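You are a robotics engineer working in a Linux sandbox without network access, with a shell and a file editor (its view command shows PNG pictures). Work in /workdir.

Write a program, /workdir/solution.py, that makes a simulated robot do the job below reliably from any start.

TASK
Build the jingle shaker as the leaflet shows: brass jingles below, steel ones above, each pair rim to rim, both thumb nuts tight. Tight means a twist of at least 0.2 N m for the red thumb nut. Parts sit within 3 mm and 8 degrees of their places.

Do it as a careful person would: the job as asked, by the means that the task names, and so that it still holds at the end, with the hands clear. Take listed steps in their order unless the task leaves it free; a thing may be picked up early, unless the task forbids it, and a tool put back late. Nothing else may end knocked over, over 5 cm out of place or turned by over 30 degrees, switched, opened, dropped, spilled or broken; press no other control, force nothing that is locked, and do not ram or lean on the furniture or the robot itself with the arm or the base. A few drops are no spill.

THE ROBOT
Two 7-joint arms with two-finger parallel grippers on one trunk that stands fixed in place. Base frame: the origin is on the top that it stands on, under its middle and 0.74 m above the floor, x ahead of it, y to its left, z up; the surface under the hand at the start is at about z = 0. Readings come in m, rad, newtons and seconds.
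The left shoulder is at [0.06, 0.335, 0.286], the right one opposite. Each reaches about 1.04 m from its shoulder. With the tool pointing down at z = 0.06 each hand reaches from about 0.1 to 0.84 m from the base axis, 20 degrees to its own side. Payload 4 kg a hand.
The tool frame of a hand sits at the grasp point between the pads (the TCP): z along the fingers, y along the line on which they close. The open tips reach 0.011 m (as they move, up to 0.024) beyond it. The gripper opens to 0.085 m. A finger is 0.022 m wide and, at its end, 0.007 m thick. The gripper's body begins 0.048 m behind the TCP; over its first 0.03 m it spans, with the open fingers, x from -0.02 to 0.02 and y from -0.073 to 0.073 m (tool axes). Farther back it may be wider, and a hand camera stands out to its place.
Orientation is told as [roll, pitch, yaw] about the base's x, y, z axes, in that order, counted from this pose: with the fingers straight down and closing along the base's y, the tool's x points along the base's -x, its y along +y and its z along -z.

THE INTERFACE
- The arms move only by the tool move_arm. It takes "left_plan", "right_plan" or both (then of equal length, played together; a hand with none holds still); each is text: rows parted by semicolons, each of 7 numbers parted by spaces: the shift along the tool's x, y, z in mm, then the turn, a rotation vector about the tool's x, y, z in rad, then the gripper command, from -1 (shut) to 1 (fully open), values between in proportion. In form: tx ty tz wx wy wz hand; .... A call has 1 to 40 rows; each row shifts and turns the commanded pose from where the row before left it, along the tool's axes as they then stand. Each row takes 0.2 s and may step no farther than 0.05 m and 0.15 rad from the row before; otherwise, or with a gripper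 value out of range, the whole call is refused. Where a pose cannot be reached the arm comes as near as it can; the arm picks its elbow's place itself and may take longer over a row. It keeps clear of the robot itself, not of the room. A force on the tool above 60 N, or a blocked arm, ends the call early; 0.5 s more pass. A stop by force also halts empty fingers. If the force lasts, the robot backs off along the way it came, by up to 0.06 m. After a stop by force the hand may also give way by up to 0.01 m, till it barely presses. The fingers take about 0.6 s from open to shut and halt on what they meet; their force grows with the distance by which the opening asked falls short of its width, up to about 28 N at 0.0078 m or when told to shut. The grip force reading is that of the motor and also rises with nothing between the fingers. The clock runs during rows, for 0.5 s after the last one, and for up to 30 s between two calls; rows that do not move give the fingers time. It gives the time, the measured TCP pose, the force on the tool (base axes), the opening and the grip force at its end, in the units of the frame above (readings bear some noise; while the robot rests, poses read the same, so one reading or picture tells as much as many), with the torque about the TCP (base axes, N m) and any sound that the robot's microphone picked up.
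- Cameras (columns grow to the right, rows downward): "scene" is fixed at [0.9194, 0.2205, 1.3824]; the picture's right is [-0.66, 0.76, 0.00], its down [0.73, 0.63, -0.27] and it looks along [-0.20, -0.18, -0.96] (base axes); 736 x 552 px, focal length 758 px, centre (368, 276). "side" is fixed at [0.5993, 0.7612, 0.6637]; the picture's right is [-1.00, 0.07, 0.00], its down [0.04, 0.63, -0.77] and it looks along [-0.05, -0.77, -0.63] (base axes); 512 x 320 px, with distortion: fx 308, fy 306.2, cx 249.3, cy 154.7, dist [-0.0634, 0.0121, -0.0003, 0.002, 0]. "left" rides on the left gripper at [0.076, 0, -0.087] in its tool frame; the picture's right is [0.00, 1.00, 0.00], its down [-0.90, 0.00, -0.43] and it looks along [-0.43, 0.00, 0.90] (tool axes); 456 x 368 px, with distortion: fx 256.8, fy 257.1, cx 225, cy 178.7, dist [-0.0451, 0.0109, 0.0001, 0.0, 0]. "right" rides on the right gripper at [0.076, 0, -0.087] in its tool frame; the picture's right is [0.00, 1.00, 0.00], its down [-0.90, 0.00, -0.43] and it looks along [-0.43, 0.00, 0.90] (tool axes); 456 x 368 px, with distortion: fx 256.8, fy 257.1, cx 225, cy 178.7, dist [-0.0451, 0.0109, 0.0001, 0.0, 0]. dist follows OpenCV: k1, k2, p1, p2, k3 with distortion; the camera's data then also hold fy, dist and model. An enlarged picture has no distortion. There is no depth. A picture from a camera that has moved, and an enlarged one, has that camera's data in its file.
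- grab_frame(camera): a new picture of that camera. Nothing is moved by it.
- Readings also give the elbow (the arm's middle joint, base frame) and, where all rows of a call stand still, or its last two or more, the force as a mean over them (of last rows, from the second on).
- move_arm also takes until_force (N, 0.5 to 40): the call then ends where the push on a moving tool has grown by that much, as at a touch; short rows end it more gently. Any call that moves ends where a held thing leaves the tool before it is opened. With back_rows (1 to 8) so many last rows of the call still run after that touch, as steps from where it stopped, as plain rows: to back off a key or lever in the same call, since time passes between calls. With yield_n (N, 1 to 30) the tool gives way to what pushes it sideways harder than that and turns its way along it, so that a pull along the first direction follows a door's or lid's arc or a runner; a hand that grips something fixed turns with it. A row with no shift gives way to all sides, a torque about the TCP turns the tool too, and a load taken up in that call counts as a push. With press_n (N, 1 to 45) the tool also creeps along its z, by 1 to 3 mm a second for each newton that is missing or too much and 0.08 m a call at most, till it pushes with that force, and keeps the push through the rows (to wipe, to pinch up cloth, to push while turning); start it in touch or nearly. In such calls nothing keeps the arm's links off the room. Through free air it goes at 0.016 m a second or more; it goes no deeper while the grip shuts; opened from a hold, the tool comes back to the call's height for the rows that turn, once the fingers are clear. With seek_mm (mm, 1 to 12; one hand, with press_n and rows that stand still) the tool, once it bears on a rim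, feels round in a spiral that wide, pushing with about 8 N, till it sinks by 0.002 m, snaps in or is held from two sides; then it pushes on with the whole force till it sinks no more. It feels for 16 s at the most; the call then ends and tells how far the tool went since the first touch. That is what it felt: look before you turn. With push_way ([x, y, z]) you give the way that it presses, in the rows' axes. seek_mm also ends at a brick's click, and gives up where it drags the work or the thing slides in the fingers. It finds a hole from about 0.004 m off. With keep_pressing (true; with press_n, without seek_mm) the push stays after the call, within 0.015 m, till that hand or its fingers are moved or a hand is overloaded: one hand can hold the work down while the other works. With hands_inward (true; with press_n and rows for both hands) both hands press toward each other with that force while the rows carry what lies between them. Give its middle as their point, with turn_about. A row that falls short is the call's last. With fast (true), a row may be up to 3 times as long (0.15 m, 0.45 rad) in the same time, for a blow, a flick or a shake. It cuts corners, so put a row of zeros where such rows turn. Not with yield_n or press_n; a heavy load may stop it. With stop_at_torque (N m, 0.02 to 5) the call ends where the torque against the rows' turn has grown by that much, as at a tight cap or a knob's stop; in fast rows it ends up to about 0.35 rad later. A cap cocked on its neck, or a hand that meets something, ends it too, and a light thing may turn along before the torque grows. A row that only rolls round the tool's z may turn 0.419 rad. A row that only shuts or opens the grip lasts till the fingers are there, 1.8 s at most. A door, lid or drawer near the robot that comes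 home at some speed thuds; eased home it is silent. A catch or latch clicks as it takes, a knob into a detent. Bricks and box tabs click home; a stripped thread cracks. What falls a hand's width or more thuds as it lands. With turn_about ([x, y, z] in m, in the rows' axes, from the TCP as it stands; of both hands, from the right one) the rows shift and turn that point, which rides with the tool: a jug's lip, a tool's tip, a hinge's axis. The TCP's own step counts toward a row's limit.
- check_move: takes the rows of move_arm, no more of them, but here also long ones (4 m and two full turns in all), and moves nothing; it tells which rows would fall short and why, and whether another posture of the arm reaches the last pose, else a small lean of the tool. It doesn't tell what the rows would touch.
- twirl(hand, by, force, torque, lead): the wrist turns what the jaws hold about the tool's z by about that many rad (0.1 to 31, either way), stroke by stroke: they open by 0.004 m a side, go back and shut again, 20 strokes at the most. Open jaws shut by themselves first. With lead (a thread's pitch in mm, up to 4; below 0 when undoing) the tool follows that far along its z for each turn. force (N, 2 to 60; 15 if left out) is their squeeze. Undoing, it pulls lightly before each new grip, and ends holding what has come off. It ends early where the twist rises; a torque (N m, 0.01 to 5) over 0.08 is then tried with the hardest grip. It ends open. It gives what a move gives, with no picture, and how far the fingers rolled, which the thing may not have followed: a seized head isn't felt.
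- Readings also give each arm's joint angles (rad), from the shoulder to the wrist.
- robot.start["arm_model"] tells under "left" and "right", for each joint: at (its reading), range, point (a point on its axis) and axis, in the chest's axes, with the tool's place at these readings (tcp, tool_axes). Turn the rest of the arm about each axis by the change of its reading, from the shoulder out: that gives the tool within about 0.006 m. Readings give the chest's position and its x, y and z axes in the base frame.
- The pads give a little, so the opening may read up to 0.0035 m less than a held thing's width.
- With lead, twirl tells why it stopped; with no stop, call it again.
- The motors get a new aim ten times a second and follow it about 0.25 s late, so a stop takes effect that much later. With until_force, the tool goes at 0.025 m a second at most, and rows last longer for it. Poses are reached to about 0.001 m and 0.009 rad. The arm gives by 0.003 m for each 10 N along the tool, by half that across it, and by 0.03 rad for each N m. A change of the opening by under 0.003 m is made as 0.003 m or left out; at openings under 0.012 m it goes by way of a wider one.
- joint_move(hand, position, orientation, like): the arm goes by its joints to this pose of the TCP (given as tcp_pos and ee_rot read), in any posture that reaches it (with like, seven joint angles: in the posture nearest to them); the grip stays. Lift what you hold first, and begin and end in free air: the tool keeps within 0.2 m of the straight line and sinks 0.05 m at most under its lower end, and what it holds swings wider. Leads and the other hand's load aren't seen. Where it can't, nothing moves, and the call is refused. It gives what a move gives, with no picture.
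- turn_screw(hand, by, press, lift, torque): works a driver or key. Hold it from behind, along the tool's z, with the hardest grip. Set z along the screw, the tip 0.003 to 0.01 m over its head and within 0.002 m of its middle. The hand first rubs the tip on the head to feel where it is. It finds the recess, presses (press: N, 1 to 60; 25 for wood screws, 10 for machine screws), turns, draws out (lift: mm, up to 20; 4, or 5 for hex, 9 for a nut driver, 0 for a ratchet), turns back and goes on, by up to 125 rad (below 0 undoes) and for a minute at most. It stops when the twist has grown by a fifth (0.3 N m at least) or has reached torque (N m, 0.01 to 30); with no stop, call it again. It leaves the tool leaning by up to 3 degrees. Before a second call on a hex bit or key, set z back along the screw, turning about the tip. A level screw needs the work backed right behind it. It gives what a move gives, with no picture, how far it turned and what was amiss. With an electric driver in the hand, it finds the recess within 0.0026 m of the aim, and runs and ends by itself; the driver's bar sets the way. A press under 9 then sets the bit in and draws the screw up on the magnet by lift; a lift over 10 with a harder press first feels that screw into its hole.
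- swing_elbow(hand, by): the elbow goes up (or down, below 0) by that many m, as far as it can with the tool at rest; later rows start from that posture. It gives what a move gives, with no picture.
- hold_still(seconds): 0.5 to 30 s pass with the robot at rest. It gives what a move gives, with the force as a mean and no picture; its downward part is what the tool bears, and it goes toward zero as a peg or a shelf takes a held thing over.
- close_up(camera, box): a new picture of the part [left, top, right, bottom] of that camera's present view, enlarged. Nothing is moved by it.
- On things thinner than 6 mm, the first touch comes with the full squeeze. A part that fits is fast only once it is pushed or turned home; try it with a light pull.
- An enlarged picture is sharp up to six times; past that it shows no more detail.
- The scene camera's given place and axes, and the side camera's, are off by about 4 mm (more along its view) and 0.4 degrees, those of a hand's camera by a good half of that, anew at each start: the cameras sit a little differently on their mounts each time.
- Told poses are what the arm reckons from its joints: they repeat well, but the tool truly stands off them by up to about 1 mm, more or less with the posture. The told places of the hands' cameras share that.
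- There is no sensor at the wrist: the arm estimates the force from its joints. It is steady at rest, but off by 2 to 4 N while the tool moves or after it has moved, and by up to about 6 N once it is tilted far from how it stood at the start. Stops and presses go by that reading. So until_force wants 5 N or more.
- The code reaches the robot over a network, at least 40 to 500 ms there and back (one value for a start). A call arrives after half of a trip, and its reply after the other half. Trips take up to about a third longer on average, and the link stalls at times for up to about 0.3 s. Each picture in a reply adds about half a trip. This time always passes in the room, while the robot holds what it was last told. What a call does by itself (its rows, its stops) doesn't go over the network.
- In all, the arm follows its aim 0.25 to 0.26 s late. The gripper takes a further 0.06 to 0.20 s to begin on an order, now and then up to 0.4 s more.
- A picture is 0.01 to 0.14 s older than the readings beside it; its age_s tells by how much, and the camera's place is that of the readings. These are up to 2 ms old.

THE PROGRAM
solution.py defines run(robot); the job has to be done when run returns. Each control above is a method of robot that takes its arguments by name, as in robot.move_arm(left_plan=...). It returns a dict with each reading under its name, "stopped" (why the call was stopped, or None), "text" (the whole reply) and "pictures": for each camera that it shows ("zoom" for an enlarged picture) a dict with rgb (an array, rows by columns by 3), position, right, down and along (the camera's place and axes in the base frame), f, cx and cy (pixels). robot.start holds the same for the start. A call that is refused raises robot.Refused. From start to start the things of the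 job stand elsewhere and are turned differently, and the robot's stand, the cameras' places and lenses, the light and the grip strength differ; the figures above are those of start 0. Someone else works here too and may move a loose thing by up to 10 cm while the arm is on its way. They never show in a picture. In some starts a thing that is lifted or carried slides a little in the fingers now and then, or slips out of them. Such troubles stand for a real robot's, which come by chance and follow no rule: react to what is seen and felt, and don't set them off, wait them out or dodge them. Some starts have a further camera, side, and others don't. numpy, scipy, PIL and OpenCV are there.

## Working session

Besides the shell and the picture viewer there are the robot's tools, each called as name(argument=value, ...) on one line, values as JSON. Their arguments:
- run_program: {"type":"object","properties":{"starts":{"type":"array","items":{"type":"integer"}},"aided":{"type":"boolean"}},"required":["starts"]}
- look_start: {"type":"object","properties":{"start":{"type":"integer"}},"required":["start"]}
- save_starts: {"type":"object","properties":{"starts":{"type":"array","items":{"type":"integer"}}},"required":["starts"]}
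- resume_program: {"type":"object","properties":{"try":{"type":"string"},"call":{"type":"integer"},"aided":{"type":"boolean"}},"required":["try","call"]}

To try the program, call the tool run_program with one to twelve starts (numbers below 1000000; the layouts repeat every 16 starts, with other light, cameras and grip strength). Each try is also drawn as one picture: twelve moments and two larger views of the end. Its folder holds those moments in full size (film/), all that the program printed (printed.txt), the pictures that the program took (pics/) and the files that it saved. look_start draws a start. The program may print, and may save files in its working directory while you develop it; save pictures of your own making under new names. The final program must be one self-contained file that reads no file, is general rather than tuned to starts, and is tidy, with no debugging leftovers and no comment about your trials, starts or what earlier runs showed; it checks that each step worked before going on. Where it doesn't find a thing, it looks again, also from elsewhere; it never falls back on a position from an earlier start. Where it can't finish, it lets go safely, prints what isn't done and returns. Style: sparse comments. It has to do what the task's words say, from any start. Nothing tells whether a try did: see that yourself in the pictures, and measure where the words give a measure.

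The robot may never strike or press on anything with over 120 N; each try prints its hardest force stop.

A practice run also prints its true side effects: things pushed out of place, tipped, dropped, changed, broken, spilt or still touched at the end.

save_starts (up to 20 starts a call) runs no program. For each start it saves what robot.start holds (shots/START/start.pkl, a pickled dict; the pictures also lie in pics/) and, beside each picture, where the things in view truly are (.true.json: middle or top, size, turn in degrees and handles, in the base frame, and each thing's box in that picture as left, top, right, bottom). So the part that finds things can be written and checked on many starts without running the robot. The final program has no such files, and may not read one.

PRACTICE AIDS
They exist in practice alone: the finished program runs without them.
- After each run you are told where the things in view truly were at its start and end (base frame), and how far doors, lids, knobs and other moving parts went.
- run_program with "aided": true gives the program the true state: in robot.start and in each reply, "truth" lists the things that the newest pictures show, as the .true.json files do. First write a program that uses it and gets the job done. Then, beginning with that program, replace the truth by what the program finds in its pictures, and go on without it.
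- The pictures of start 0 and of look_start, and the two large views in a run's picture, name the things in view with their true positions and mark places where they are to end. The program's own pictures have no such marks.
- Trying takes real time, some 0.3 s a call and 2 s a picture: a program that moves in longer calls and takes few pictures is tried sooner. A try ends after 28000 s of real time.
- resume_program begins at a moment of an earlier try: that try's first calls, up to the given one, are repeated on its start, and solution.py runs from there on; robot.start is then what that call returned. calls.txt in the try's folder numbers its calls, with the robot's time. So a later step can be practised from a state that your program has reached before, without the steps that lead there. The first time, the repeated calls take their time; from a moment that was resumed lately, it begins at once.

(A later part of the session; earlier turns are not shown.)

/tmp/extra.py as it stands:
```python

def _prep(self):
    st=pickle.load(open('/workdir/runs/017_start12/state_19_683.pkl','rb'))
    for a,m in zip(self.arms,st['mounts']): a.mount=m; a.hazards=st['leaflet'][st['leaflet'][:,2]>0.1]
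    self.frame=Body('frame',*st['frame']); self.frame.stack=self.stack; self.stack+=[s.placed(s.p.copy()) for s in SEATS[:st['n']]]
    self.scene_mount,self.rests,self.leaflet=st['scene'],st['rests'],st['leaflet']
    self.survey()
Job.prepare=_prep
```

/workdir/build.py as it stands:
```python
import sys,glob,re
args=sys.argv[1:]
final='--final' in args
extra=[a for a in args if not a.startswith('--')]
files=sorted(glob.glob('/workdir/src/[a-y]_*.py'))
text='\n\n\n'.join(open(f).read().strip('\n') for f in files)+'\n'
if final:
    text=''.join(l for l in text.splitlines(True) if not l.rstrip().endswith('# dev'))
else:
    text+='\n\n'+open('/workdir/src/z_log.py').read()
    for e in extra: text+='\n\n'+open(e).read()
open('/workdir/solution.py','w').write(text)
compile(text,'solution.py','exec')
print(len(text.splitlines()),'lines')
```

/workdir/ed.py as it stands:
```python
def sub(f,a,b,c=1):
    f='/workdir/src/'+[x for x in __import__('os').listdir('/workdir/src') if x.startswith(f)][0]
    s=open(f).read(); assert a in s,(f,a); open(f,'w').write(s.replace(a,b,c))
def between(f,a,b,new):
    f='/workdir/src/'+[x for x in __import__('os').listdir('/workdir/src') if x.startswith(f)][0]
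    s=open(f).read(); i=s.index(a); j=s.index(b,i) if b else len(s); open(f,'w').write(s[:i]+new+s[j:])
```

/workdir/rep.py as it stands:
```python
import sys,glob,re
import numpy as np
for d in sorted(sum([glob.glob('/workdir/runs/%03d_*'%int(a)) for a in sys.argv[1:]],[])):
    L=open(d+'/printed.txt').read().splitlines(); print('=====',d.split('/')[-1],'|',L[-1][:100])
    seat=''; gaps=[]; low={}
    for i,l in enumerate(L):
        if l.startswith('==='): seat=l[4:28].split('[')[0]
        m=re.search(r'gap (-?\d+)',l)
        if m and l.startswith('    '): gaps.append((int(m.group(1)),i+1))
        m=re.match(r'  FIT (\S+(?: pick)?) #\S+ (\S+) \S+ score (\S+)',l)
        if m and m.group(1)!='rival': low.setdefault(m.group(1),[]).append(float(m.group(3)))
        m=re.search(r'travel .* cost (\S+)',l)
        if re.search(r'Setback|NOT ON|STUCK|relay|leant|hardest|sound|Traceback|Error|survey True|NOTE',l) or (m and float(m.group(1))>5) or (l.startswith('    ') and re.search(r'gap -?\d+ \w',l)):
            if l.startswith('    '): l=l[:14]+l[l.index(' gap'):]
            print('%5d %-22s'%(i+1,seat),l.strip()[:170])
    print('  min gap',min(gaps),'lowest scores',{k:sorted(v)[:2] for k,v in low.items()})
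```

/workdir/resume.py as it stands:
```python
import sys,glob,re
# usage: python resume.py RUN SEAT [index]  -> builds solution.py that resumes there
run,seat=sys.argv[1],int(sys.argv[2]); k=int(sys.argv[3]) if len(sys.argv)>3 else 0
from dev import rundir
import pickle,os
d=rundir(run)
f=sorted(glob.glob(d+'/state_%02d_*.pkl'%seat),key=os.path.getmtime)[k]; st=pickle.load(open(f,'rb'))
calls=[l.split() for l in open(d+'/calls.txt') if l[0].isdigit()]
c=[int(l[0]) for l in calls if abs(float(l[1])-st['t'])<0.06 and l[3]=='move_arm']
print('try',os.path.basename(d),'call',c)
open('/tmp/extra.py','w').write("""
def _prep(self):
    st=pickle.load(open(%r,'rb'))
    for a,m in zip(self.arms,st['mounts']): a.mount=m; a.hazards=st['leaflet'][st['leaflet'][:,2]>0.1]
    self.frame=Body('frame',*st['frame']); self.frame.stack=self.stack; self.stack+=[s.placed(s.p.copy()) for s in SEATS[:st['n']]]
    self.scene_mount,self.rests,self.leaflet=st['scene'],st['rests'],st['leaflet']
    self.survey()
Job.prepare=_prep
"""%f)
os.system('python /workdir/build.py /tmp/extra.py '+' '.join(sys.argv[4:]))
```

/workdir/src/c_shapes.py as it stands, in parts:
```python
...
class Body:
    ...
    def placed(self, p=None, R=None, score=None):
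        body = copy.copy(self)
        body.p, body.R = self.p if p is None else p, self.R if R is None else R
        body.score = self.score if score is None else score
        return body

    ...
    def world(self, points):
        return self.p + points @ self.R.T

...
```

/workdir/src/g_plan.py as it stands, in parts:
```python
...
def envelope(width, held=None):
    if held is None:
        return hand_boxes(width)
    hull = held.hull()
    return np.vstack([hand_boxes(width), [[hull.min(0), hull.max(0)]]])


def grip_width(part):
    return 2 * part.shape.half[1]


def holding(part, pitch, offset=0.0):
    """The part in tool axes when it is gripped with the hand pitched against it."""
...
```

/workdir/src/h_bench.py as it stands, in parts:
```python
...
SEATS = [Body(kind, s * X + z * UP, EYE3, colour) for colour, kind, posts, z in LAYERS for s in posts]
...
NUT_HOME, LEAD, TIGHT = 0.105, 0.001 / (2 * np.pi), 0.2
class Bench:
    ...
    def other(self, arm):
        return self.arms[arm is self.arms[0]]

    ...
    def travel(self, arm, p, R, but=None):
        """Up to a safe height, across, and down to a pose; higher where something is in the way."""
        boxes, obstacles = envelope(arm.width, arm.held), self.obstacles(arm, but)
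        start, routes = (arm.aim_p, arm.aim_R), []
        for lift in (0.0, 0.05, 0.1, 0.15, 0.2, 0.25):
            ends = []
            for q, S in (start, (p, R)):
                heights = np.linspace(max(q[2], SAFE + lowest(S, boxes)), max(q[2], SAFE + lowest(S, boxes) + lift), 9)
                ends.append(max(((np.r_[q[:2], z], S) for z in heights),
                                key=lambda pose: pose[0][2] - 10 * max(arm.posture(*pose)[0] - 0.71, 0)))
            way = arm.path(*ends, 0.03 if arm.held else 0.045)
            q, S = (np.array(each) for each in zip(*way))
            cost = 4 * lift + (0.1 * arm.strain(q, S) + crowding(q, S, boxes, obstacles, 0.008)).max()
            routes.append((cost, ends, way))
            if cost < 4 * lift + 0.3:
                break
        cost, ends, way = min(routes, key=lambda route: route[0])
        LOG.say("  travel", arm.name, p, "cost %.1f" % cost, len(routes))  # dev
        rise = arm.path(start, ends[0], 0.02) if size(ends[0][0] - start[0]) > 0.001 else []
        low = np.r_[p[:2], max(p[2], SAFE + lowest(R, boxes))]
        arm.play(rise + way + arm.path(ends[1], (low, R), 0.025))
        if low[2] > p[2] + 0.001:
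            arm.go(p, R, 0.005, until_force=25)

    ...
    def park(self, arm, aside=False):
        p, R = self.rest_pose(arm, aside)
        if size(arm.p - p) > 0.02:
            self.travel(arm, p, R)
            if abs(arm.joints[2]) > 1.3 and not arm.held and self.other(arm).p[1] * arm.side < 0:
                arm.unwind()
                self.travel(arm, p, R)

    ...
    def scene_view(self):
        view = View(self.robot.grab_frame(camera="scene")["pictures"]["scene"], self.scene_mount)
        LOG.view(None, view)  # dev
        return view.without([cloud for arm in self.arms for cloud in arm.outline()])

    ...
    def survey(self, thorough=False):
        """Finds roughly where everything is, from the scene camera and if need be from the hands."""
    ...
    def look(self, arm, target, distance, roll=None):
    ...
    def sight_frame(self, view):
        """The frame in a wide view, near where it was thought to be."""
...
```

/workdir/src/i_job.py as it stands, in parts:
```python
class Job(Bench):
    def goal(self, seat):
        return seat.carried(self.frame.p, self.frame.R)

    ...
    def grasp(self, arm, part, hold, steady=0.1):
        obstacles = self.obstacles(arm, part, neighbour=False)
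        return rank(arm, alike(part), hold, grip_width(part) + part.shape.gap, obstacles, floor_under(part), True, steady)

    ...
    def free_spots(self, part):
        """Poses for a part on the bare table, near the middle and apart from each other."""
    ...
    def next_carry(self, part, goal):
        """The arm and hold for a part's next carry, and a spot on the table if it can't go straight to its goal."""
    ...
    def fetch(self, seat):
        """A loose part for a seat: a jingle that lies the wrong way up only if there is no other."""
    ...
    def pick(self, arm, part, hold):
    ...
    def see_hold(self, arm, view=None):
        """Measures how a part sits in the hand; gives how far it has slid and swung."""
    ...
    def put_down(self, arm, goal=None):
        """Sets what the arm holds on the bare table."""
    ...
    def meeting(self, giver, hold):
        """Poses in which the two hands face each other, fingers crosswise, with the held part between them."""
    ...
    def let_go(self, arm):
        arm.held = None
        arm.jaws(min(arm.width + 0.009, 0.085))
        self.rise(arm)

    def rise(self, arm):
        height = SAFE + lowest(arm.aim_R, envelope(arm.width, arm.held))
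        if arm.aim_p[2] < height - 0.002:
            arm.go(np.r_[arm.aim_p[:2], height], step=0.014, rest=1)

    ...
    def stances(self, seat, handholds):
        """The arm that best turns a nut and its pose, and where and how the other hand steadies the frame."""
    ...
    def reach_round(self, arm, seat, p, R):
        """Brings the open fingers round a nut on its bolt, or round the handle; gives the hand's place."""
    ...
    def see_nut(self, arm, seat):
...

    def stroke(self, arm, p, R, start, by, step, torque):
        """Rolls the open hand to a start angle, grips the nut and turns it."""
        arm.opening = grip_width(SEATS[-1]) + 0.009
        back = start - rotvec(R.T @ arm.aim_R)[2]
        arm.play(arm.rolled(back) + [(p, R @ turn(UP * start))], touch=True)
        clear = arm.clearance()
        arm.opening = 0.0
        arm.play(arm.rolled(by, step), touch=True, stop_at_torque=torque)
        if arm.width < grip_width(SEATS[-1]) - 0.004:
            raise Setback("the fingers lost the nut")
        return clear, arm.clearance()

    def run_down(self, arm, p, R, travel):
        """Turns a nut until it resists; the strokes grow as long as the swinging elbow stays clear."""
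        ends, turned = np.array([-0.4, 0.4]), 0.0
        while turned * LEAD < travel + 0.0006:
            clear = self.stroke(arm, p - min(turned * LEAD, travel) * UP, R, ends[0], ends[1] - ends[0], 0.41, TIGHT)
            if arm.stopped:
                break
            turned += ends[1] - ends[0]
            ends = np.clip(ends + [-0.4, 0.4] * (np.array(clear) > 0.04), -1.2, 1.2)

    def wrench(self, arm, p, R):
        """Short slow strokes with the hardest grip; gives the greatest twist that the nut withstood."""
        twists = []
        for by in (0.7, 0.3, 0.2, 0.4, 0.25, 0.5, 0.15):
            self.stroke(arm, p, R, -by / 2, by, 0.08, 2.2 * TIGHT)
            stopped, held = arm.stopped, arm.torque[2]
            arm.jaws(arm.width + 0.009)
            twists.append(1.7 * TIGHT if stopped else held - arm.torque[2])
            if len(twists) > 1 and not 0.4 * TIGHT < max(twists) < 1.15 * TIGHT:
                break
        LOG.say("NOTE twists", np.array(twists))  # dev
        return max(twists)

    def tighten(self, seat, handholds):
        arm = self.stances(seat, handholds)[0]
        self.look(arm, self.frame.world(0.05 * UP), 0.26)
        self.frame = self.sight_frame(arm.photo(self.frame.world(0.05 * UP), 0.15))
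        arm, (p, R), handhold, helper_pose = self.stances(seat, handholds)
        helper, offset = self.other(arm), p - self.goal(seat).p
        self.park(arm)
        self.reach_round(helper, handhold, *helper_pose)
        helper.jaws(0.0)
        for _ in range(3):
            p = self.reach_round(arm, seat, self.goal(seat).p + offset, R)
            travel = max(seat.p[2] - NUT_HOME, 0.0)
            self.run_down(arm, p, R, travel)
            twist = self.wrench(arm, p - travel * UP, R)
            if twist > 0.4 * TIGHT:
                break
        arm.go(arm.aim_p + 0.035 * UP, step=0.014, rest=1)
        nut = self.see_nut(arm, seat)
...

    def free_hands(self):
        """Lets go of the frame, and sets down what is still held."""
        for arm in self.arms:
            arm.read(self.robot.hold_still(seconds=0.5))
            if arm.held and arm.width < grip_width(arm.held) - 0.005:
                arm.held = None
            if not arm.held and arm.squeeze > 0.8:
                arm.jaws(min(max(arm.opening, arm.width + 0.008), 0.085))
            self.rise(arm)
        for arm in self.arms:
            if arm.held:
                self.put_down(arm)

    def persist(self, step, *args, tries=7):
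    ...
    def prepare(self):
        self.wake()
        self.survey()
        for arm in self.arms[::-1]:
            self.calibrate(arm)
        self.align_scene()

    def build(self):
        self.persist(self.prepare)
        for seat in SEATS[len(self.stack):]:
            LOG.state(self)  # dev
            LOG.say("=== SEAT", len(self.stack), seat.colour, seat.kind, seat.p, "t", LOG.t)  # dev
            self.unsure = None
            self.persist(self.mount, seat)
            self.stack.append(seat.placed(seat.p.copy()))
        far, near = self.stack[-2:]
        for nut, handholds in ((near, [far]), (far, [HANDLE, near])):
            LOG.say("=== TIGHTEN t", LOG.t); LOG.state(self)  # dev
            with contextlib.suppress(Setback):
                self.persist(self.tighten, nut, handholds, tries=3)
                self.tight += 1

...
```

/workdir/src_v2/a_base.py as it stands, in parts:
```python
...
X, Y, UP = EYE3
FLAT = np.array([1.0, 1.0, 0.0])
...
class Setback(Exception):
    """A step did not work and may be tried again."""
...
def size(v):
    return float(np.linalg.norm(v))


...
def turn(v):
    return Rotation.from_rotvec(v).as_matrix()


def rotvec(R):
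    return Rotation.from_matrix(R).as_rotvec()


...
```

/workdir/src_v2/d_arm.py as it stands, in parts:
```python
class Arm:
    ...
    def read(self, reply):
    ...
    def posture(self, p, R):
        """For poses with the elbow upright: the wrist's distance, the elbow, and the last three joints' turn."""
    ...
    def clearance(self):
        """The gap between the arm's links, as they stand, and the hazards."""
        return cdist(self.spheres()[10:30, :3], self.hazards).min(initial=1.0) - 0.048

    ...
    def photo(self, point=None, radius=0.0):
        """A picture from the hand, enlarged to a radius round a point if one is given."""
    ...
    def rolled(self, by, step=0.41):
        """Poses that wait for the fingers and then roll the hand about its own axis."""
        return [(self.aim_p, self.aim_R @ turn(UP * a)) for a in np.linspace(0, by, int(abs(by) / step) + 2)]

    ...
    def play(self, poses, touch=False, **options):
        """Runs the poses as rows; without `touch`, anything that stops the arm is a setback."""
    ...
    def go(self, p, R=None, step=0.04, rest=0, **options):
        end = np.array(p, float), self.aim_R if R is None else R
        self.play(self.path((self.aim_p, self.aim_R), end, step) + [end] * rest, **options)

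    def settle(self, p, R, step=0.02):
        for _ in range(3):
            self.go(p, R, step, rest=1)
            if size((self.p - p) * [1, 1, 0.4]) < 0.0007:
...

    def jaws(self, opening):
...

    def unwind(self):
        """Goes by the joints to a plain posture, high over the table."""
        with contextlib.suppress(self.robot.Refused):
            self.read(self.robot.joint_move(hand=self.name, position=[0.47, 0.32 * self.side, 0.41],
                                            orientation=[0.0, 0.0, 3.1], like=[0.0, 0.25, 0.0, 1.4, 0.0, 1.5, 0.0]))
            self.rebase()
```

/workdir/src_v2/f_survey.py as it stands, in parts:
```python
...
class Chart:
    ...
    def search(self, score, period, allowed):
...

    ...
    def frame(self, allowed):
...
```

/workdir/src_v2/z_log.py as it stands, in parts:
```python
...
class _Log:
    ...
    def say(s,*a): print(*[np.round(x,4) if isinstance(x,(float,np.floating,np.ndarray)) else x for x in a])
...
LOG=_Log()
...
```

```bash
cd /workdir && python - <<'E'
import glob,re,numpy as np
for d in sorted(glob.glob('runs/01[57]_*')):
    L=open(d+'/printed.txt').read().splitlines()
    ed=[(int(m.group(1)),i) for i,l in enumerate(L) for m in [re.search(r' ed (\d+)',l)] if m]
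    t=[i for i,l in enumerate(L) if 'TIGHTEN' in l]; s=[i for i,l in enumerate(L) if '=== SEAT' in l]
    t0=t[0] if t else 1e9
    a=np.array([e for e,i in ed if s[0]<i<t0]); b=np.array([e for e,i in ed if i>=t0] or [0])
    print(d,len(a),np.percentile(a,[50,90,99,100]),(a>100).sum(),'| tighten',np.percentile(b,[50,90,100]))
E
grep -h -o -E "gap -?[0-9]+ [a-z].*" runs/01[578]*/printed.txt | cut -d' ' -f3- | sed -E 's/[0-9.]+/N/g' | cut -c1-120 | sort | uniq -c | sort -rn | head -20
```

```text
runs/015_start26 369 [ 78.  123.2 172.  173. ] 71 | tighten [ 59. 127. 159.]
runs/015_start3 351 [120.  129.  163.5 181. ] 244 | tighten [ 79. 156. 164.]
runs/015_start6 368 [ 16.    33.3  150.64 159.  ] 6 | tighten [ 24.5 129.  154. ]
runs/017_start0 388 [ 26.    40.   130.13 132.  ] 23 | tighten [ 78.  219.4 247. ]
runs/017_start1 467 [ 47.  76. 119. 123.] 10 | tighten [ 84.  198.7 263. ]
runs/017_start11 415 [ 58.   90.6 158.  163. ] 14 | tighten [0. 0. 0.]
runs/017_start12 479 [ 26.    77.    93.44 103.  ] 2 | tighten [0. 0. 0.]
runs/017_start2 496 [38.  72.5 82.  84. ] 0 | tighten [0. 0. 0.]
runs/017_start4 425 [ 83.  104.6 110.  130. ] 56 | tighten [ 90.5 155.5 192. ]
runs/017_start5 364 [ 85.  140.7 172.  181. ] 81 | tighten [ 98. 173. 213.]
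runs/017_start8 384 [ 52.   100.7  138.17 146.  ] 39 | tighten [ 53.  151.2 243. ]
     39 stopped in row N (right hand): the torque grew by the amount asked; the commanded pose is  
     10 stopped in row N (left hand): the torque grew by the amount asked; the commanded pose is n 
      8 stopped in row N (left hand): the force on the tool passed its limit at N N (the readings 
      4 the twist at the wrist rose to the torque asked for {'fingers rolled': N, 'strokes': N}
      3 stopped in row N (right hand): the held thing left the tool; the commanded pose is now th {'heard': 'thud'}
      2 the grip shut on nothing {'fingers rolled': N, 'strokes': N}
      2 stopped in row N (left hand): the held thing left the tool; the commanded pose is now the {'heard': 'thud'}
      2 stopped in row N (left hand): the held thing left the tool; the commanded pose is now the  
      2 stopped in row N (left hand): the force on the tool changed by as much as was asked; the  
      1 stopped in row N (right hand): the torque grew by the amount asked; the commanded pose is 
      1 stopped in row N (right hand): the force on the tool changed by as much as was asked; the  
      1 stopped in row N (left hand): the held thing left the tool; the commanded pose is now the  {'heard': 'thud'}
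      1 stopped in row N (left hand): the force on the tool passed its limit at N N (the reading 
      1 stopped in row N (left hand): the force on the tool changed by as much as was asked; the c 
      1 it turns too hard, or the strokes slip, at about N N m {'fingers rolled': N, 'strokes': N}
```

```bash
cd /workdir && python - <<'E'
from ed import *
between('i_','    def run_down(','    def free_hands(','''    def run_down(self, arm, p, R, travel):
        """Turns a nut home and on, till it resists hard or the fingers slip; strokes grow while the elbow stays clear."""
        ends, turned = np.array([-0.4, 0.4]), 0.0
        while turned * LEAD < travel + 0.0006:
            clear = self.stroke(arm, p - min(turned * LEAD, travel) * UP, R, ends, 0.41, 2.2 * TIGHT)
            if arm.stopped:
                break
            turned += ends[1] - ends[0]
            ends = np.clip(ends + [-0.4, 0.4] * (np.array(clear) > 0.04), -1.2, 1.2)

    def withstands(self, arm, p, R):
        """Whether a nut stops a slow stroke with more than the twist that counts as tight."""
        for end in (0.3, 0.4, 0.35):
            self.stroke(arm, p, R, (-end, end), 0.08, 1.2 * TIGHT)
            if "torque" in (arm.stopped or ""):
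                return True
        return False

    def tighten(self, seat, handholds):
        arm = self.stances(seat, handholds)[0]
        self.look(arm, self.frame.world(0.05 * UP), 0.26)
        self.frame = self.sight_frame(arm.photo(self.frame.world(0.05 * UP), 0.15))
        arm, (p, R), handhold, helper_pose = self.stances(seat, handholds)
        helper, offset, proofs = self.other(arm), p - self.goal(seat).p, 0
        handholds.sort(key=lambda each: each is handhold)
        self.park(arm)
        self.reach_round(helper, handhold, *helper_pose)
        helper.jaws(0.0)
        for _ in range(6):
            p = self.reach_round(arm, seat, self.goal(seat).p + offset, R)
            travel = max(seat.p[2] - NUT_HOME, 0.0)
            self.run_down(arm, p, R, travel)
            proofs = proofs + 1 if self.withstands(arm, p - travel * UP, R) else 0
            LOG.say("NOTE proofs", proofs, travel)  # dev
            self.let_go(arm)
            if proofs == 2:
                break
        arm.go(np.r_[p[:2], arm.aim_p[2]], R, rest=1)
        nut = self.see_nut(arm, seat)
        self.let_go(helper)
        if not proofs or nut.p[2] > NUT_HOME + 0.002:
            raise Setback("the nut is not tight")

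''')
sub('i_','self.persist(self.tighten, nut, handholds, tries=3)','self.persist(self.tighten, nut, handholds, tries=4)')
sub('d_','''    def unwind(self):''','''    def raise_elbow(self):
        """Brings an elbow that has drifted aside back upright, where the planning expects it."""
        if size(self.elbow - self.posture(self.p, self.R)[1]) > 0.09:
            with contextlib.suppress(self.robot.Refused):
                LOG.say("  elbow", size(self.elbow - self.posture(self.p, self.R)[1]), self.p)  # dev
                self.read(self.robot.swing_elbow(hand=self.name, by=0.2))
                LOG.say("  elbow", size(self.elbow - self.posture(self.p, self.R)[1]), self.p)  # dev

    def unwind(self):''')
sub('h_','''        boxes, obstacles = envelope(arm.width, arm.held), self.obstacles(arm, but)
''','''        arm.raise_elbow()
        boxes, obstacles = envelope(arm.width, arm.held), self.obstacles(arm, but)
''')
E
cat > /tmp/exp.py <<'E'
_old_build=Job.build
def _build(self):
    self.prepare()
    seat=SEATS[19]
    part=self.fetch(seat)
    arm,hold,spot=self.next_carry(part,self.goal(seat))
    self.pick(arm,part,hold); self.put_down(arm,spot)
    # flip it by hand-over and lay it down upside down
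    part=self.fetch(seat); print('UPRIGHT',part.tilt,part.p)
    giver=min(self.arms,key=lambda a:self.grasp(a,part,holding(part,0.0))[0])
    self.pick(giver,part,holding(part,0.0)); self.rise(giver); self.see_hold(giver)
    taker=self.other(giver); hold=holding(part,np.pi)
    (p,R),(q,S)=self.meeting(giver,hold)
    self.travel(giver,p-0.08*R[:,2],R); taker.opening=0.047; self.travel(taker,q-0.08*S[:,2],S); giver.settle(p,R)
    taker.go(q,S,0.005,rest=1,until_force=15); taker.photo(); giver.photo(); self.scene_view(); taker.jaws(0.0); taker.photo()
    print('TAKER',taker.width)
    giver.held,taker.held=None,hold
    giver.jaws(0.047)
    for a in (giver,taker): a.go(a.aim_p-0.08*a.aim_R[:,2],step=0.02)
    spot=self.free_spots(part)[0]; spot=spot.placed(spot.p*FLAT,spot.R@turn(np.pi*X))
    self.put_down(taker,spot)
    Job.prepare=lambda s:s.survey()
    _old_build(self)
Job.build=_build
E
python resume.py 17.12 19 0 /tmp/exp.py
```

```text
1730 lines
try 017_start12 call [511]
```

```bash
cd /workdir && python - <<'E'
from ed import *
between('i_','    def stroke(','    def run_down(','''    def stroke(self, arm, p, R, ends, step, torque):
        """Rolls the open hand to one angle, grips the nut and turns it to another; gives the arm's clearance at both."""
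        arm.opening = grip_width(SEATS[-1]) + 0.009
        back = ends[0] - rotvec(R.T @ arm.aim_R)[2]
        arm.play(arm.rolled(back) + [(p, R @ turn(UP * ends[0]))], touch=True)
        clear = arm.clearance()
        arm.opening = 0.0
        arm.play(arm.rolled(ends[1] - ends[0], step), touch=True, stop_at_torque=torque)
        if arm.width < grip_width(SEATS[-1]) - 0.004:
            raise Setback("the fingers lost the nut")
        return clear, arm.clearance()

''')
sub('i_','''        arm.go(np.r_[p[:2], arm.aim_p[2]], R, rest=1)
        nut = self.see_nut''','''        nut = self.see_nut''')
E
python resume.py 17.12 19 0 /tmp/exp.py
```

```text
1729 lines
try 017_start12 call [511]
```

resume_program(try="017_start12", call=511)

```text
start 12: the program ran to its end; ended at 1238 s after 252 calls; force stops 0; side effects: none; picture: runs/019_start12/film.png
truly, at the start (base frame, m): shaker frame middle [0.457, -0.162, 0.051], turned 173.0 degrees; brass jingle middle [0.628, -0.417, 0.025], turned -177.0 degrees; brass jingle middle [0.624, -0.341, 0.025], turned -177.0 degrees; brass jingle middle [0.62, -0.265, 0.025], turned -177.0 degrees; brass jingle middle [0.552, -0.421, 0.021], turned -177.0 degrees; brass jingle middle [0.548, -0.345, 0.021], turned -177.0 degrees; brass jingle middle [0.544, -0.269, 0.021], turned -177.0 degrees; shaker spacer middle [0.63, 0.082, 0.013], turned 132.0 degrees; shaker spacer middle [0.698, 0.187, 0.013], turned -171.0 degrees; yellow shaker rail middle [0.523, 0.297, 0.026], turned 178.0 degrees; steel jingle middle [0.476, -0.425, 0.025], turned -177.0 degrees; steel jingle middle [0.472, -0.349, 0.025], turned -177.0 degrees; steel jingle middle [0.468, -0.273, 0.025], turned -177.0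 degrees; steel jingle middle [0.4, -0.428, 0.021], turned -177.0 degrees; steel jingle middle [0.396, -0.353, 0.021], turned -177.0 degrees; steel jingle middle [0.392, -0.277, 0.021], turned -177.0 degrees
truly, at the end (base frame, m): shaker frame middle [0.458, -0.161, 0.051], turned 173.0 degrees; brass jingle middle [0.558, -0.174, 0.021], turned 174.0 degrees; brass jingle middle [0.447, -0.16, 0.026], turned 177.0 degrees; brass jingle middle [0.503, -0.167, 0.026], turned 179.0 degrees; brass jingle middle [0.557, -0.174, 0.026], turned -174.0 degrees; shaker spacer middle [0.395, -0.153, 0.031], turned 125.0 degrees; shaker spacer middle [0.609, -0.18, 0.067], turned -177.0 degrees; yellow shaker rail middle [0.502, -0.167, 0.049], turned 173.0 degrees; steel jingle middle [0.448, -0.16, 0.057], turned -170.0 degrees; steel jingle middle [0.558, -0.174, 0.057], turned 175.0 degrees; steel jingle middle [0.447, -0.161, 0.062], turned 176.0 degrees; steel jingle middle [0.502, -0.167, 0.062], turned 176.0 degrees; steel jingle middle [0.557, -0.173, 0.062], turned 175.0 degrees; shaker spacer middle [0.609, -0.18, 0.031], turned -52.0 degrees; shaker spacer middle [0.395, -0.153, 0.067], turned -17.0 degrees; green shaker rail middle [0.503, -0.167, 0.085], turned 173.0 degrees
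0.03 w 0.0356 0.0 q [ 0.1  0.8 -0.4  1.3  0.3  1.1  0.7] ed 65 gap 68  
    r 1205.6 [ 0.6093 -0.179   0.1189] e [-0.2  0.2  0. ] [3 1 1] F [-0.4 -2.5  0.3] Tz 0.07 w 0.0267 19.5 q [ 0.7  0.9  0.8  1.3 -0.7  1.2 -0.2] ed 131 gap 48  
    r 1208.2 [ 0.6101 -0.1801  0.1186] e [ 0.6 -0.9 -0. ] [ 2 -2  2] F [ 1.1 -2.3  0.1] Tz 0.22 w 0.036 0.0 q [-0.1  0.9 -0.7  1.3  0.5  1.1  1. ] ed 111 gap 70  
    r 1211.5 [ 0.609  -0.1786  0.1193] e [-0.5  0.6  0.7] [-4  0  5] F [-1.5 -0.4  1.2] Tz 0.23 w 0.0267 20.1 q [ 0.8  1.   1.1  1.3 -0.9  1.3 -0.5] ed 189 gap 39  
    r 1214.3 [ 0.6096 -0.1795  0.118 ] e [ 0.1 -0.3 -0.6] [-5 -4  4] F [ 2.2  0.7 -0.6] Tz 0.08 w 0.0356 0.1 q [-0.1  0.9 -0.6  1.3  0.5  1.1  1. ] ed 110 gap 70  
    r 1218.3 [ 0.61   -0.1793  0.1191] e [ 0.5 -0.1  0.5] [-1  1  5] F [-2.  -1.4  1.7] Tz 0.38 w 0.0267 20.0 q [ 0.8  1.   1.1  1.3 -0.9  1.3 -0.5] ed 188 gap 39  
    r 1220.5 [ 0.6104 -0.1793  0.1187] e [ 0.9 -0.1  0.1] [-5  0  6] F [ 0.9  0.7 -1. ] Tz -0.01 w 0.0356 0.1 q [ 0.3  0.8 -0.   1.3  0.   1.1  0.4] ed 9 gap 66  
    r 1222.7 [ 0.6102 -0.1794  0.1184] e [ 0.7 -0.2 -0.2] [ -2   6 405] F [-1.  -0.6  1.8] Tz 0.05 w 0.0267 19.8 q [ 0.3  0.8  0.   1.3 -0.   1.1  0.3] ed 1 gap 66 stopped in row 5 (right hand): the torque grew by the amount asked; the commanded pose is  
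NOTE proofs 2 0.0004
    r 1224.1 [ 0.6102 -0.1794  0.1184] e [0. 0. 0.] [0 0 0] F [-0.1 -0.4  1.3] Tz 0.1 w 0.036 0.0 q [ 0.3  0.8  0.   1.3 -0.   1.1  0.3] ed 1 gap 66  
    r 1225.2 [ 0.6106 -0.1794  0.1399] e [0.4 0.  0.1] [0 0 0] F [ 0.3 -1.  -0.3] Tz 0.02 w 0.036 0.0 q [ 0.3  0.8  0.   1.3 -0.   1.1  0.3] ed 1 gap 66  
  FIT nut #29 nut red score 0.89 [ 609.4 -179.5  105. ] d [-0.4  0.9 -0.4] tilt 0.1 
    l 1226.9 [ 0.3167 -0.1438  0.0271] e [ 1.1 -0.2  0.3] [ 0 -1  2] F [ 0.8  0.9 -0.4] Tz 0.03 w 0.0376 0.1 q [ 1.2  0.8  0.1  1.6  0.2  0.6 -1.2] ed 7 gap 67  
    l 1229.5 [ 0.3159 -0.144   0.1419] e [ 0.3 -0.4  0.6] [ 0 -2  2] F [ 0.9  2.  -2.7] Tz -0.08 w 0.0376 0.0 q [ 1.2  0.6  0.   1.6  0.2  0.9 -1.2] ed 3 gap 84  
  travel left [0.47 0.42 0.39] cost 0.0 1
    l 1235.4 [0.4688 0.4201 0.3907] e [-1.2  0.1  0.7] [ 0 -2 -1] F [ 0.1  1.6 -1.4] Tz 0.11 w 0.0376 0.0 q [ 0.1  0.3  0.4  1.3 -0.1  1.6  0.1] ed 28 gap 106  
  travel right [ 0.47 -0.42  0.39] cost 0.0 1
    r 1238.1 [ 0.4705 -0.4203  0.3898] e [ 0.5 -0.3 -0.2] [5 2 1] F [-0.3  1.  -0.8] Tz 0.08 w 0.036 0.1 q [-0.   0.3  0.2  1.3 -0.1  1.6  0.1] ed 17 gap 74  
The shaker is built and both nuts are tight.
```

```bash
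cd /workdir && python rep.py 19; grep -n -v "^    [lr] " runs/019_start12/printed.txt | cut -c1-170 | head -150
```

```text
===== 019_start12 | The shaker is built and both nuts are tight.
   12                        travel right [0.3488 0.2663 0.0711] cost 41.1 6
   50                        NOTE meeting 2.5029
   95 SEAT 19 red nut        NOTE meeting 2.4312
  180 TIGHTEN t 885.3        l 1013.8 [ gap 72 stopped in row 3 (left hand): the torque grew by the amount asked; the commanded pose is n
  181 TIGHTEN t 885.3        NOTE proofs 1 0.0058
  197 TIGHTEN t 885.3        l 1040.4 [ gap 71 stopped in row 4 (left hand): the torque grew by the amount asked; the commanded pose is n
  198 TIGHTEN t 885.3        NOTE proofs 2 0.0001
  267 TIGHTEN t 1045.8       r 1190.8 [ gap 63 stopped in row 4 (right hand): the torque grew by the amount asked; the commanded pose is
  268 TIGHTEN t 1045.8       NOTE proofs 1 0.006
  286 TIGHTEN t 1045.8       r 1222.7 [ gap 66 stopped in row 5 (right hand): the torque grew by the amount asked; the commanded pose is
  287 TIGHTEN t 1045.8       NOTE proofs 2 0.0004
  min gap (24, 18) lowest scores {'inspect': [0.91, 0.94], 'before pick': [0.82, 0.87], 'hold': [0.76, 0.8], 'sight_frame': [0.75, 0.82], 'post': [0.89], 'seat': [0.96], 'nut': [0.89, 0.91]}
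1:  travel right [ 0.47 -0.42  0.39] cost 0.0 1
3:survey False (0.7702993154525757, array([ 0.505, -0.16 ,  0.   ]), 3.05) True
4:loose red 0.71 (0.358 0.267);
5:  travel left [0.3717 0.2616 0.147 ] cost 0.0 1
8:  FIT inspect #1 nut red score 0.94 [353.8 267.6  18.2] d [ 1.5 -0.  -7.1] tilt 44.6 
9:way 2.1856 right [0.0013 0.     0.0138] 2.8116
10:  travel left [0.47 0.42 0.39] cost 0.0 1
12:  travel right [0.3488 0.2663 0.0711] cost 41.1 6
16:  FIT before pick #2 nut red score 0.82 [353.1 267.3  17.5] d [-0.8 -0.3 -0.9] tilt 43.0 
21:  elbow 0.1157 [0.3489 0.2665 0.0513]
22:  elbow 0.0548 [0.3488 0.2665 0.0513]
23:  travel right [ 0.5864 -0.0048  0.058 ] cost 0.0 1
27:  FIT hold #3 nut red score 0.96 [590.5   1.3  45.1] d [-0.2  0.1 -0.1] tilt 1.8 
32:  travel right [ 0.47 -0.42  0.39] cost 0.0 1
34:  travel left [ 0.6052 -0.0056  0.147 ] cost 0.0 1
37:  FIT inspect #4 nut red score 0.97 [591.5  -0.   15.4] d [ 0.5 -0.3 -0.5] tilt 0.2 
38:UPRIGHT 0.0027124245542592316 [ 0.5915 -0.      0.0154]
39:  travel left [ 0.5915 -0.0001  0.069 ] cost 0.0 1
43:  FIT before pick #5 nut red score 0.97 [591.5   0.   15.1] d [ 0.   0.1 -0.3] tilt 0.2 
49:  FIT hold #6 nut red score 0.96 [590.7   0.6 131.5] d [-1.1  0.8 -0.1] tilt 0.4 
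50:NOTE meeting 2.5029
51:  travel left [0.5592 0.0937 0.3194] cost 0.0 1
53:  travel right [ 0.56   -0.1056  0.32  ] cost 0.0 1
58:TAKER 0.0267
62:  travel left [0.47 0.42 0.39] cost 0.0 1
64:  travel right [0.52   0.     0.0556] cost 0.0 1
68:  FIT hold #11 nut red score 0.80 [519.8   0.6  30.9] d [0.  0.3 0.4] tilt 179.3 
73:  travel right [ 0.47 -0.42  0.39] cost 0.0 1
75:survey False (0.7711017727851868, array([ 0.505, -0.16 ,  0.   ]), 3.05) True
76:loose red 1.00 (0.521 0.000);
77:=== SEAT 19 red nut [0.108  0.     0.1118] t 816.7
78:  travel left [ 0.5315 -0.0108  0.147 ] cost 0.0 1
81:  FIT inspect #13 nut red score 0.91 [521.1  -0.6   1.6] d [ 0.5 -0.8  1. ] tilt 179.4 
82:  travel left [0.47 0.42 0.39] cost 0.0 1
84:  travel right [ 0.5212 -0.0008  0.0672] cost 0.0 1
88:  FIT before pick #14 nut red score 0.87 [520.5  -0.1   0.2] d [-0.6  0.7 -1.4] tilt 179.3 
94:  FIT hold #15 nut red score 0.76 [520.9  -1.2 116.5] d [-0.1 -0.  -0.9] tilt 179.8 
95:NOTE meeting 2.4312
96:  travel right [ 0.5607 -0.1065  0.3205] cost 0.0 1
98:  travel left [0.56   0.0936 0.32  ] cost 0.0 1
106:  travel right [ 0.47 -0.42  0.39] cost 0.0 1
108:  travel left [ 0.3709 -0.1644  0.1456] cost 0.0 1
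111:  FIT sight_frame #16 frame None score 0.87 [ 503.6 -166.7   -0. ] d [0.7 0.3 0. ] tilt 0.0 yaw 173.49
112:  FIT hold #17 nut red score 0.94 [ 370.3 -164.9  131.8] d [-0.1 -0.3 -0.4] tilt 0.3 
113:  FIT post #18 frame None score 0.89 [ 503.4 -166.8   -0. ] d [0.5 0.1 0. ] tilt 0.0 yaw 173.41
117:  FIT hold #19 nut red score 0.95 [ 396.3 -154.1  112.4] d [0.4 0.7 0.7] tilt 0.4 
120:  FIT seat #20 nut red score 0.96 [ 396.1 -154.4  110.8] d [-0.  0. -1.] tilt 0.5 
121:=== TIGHTEN t 885.3
122:stances [(1.0, 'left', 'nut'), (1.2, 'left', 'nut'), (1.8, 'left', 'nut')]
123:  travel left [ 0.5136 -0.177   0.2015] cost 0.0 1
126:  FIT sight_frame #21 frame None score 0.82 [ 503.1 -167.6   -0. ] d [-0.3 -0.8  0. ] tilt 0.0 yaw 173.47
127:stances [(1.0, 'left', 'nut'), (1.2, 'left', 'nut'), (1.8, 'left', 'nut')]
128:  travel left [0.47 0.42 0.39] cost 0.0 1
130:  travel right [ 0.6159 -0.1839  0.154 ] cost 0.0 1
133:  FIT nut #22 nut red score 0.92 [ 610.8 -180.5  111. ] d [ 0.4 -0.6 -0.8] tilt 0.1 
137:  travel left [ 0.3958 -0.1553  0.1554] cost 0.3 6
140:  FIT nut #23 nut red score 0.96 [ 396.2 -154.6  110.8] d [ 0.4  0.7 -1. ] tilt 0.2 
181:NOTE proofs 1 0.0058
184:  travel left [ 0.3958 -0.1553  0.1544] cost 0.8 6
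187:  FIT nut #24 nut red score 0.95 [ 396.2 -153.8  105.1] d [ 0.4  1.5 -5.6] tilt 0.1 
198:NOTE proofs 2 0.0001
201:  FIT nut #25 nut red score 0.91 [ 395.4 -153.9  104.9] d [-0.4  1.5 -0.3] tilt 0.4 
204:=== TIGHTEN t 1045.8
205:stances [(0.2, 'right', 'handle'), (6.5, 'right', 'handle'), (8.1, 'right', 'nut')]
206:  travel left [0.47 0.42 0.39] cost 0.0 1
208:  travel right [ 0.5372 -0.1534  0.1977] cost 0.0 1
211:  FIT sight_frame #26 frame None score 0.75 [ 502.6 -167.    -0. ] d [-0.5  0.6 -0. ] tilt 0.0 yaw 172.87
212:stances [(0.2, 'right', 'handle'), (7.9, 'right', 'handle'), (8.1, 'right', 'nut')]
213:  travel right [ 0.47 -0.42  0.39] cost 0.0 1
215:  travel left [ 0.3156 -0.1436  0.0568] cost 0.0 1
222:  travel right [ 0.6098 -0.1804  0.1546] cost 0.0 1
225:  FIT nut #27 nut red score 0.92 [ 609.7 -179.9  111. ] d [-0.   0.5 -0. ] tilt 0.4 
268:NOTE proofs 1 0.006
271:  travel right [ 0.6098 -0.1804  0.1546] cost 0.0 1
274:  FIT nut #28 nut red score 0.95 [ 609.5 -179.2  105.4] d [-0.2  1.1 -5.6] tilt 0.5 
287:NOTE proofs 2 0.0004
290:  FIT nut #29 nut red score 0.89 [ 609.4 -179.5  105. ] d [-0.4  0.9 -0.4] tilt 0.1 
293:  travel left [0.47 0.42 0.39] cost 0.0 1
295:  travel right [ 0.47 -0.42  0.39] cost 0.0 1
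297:The shaker is built and both nuts are tight.
```

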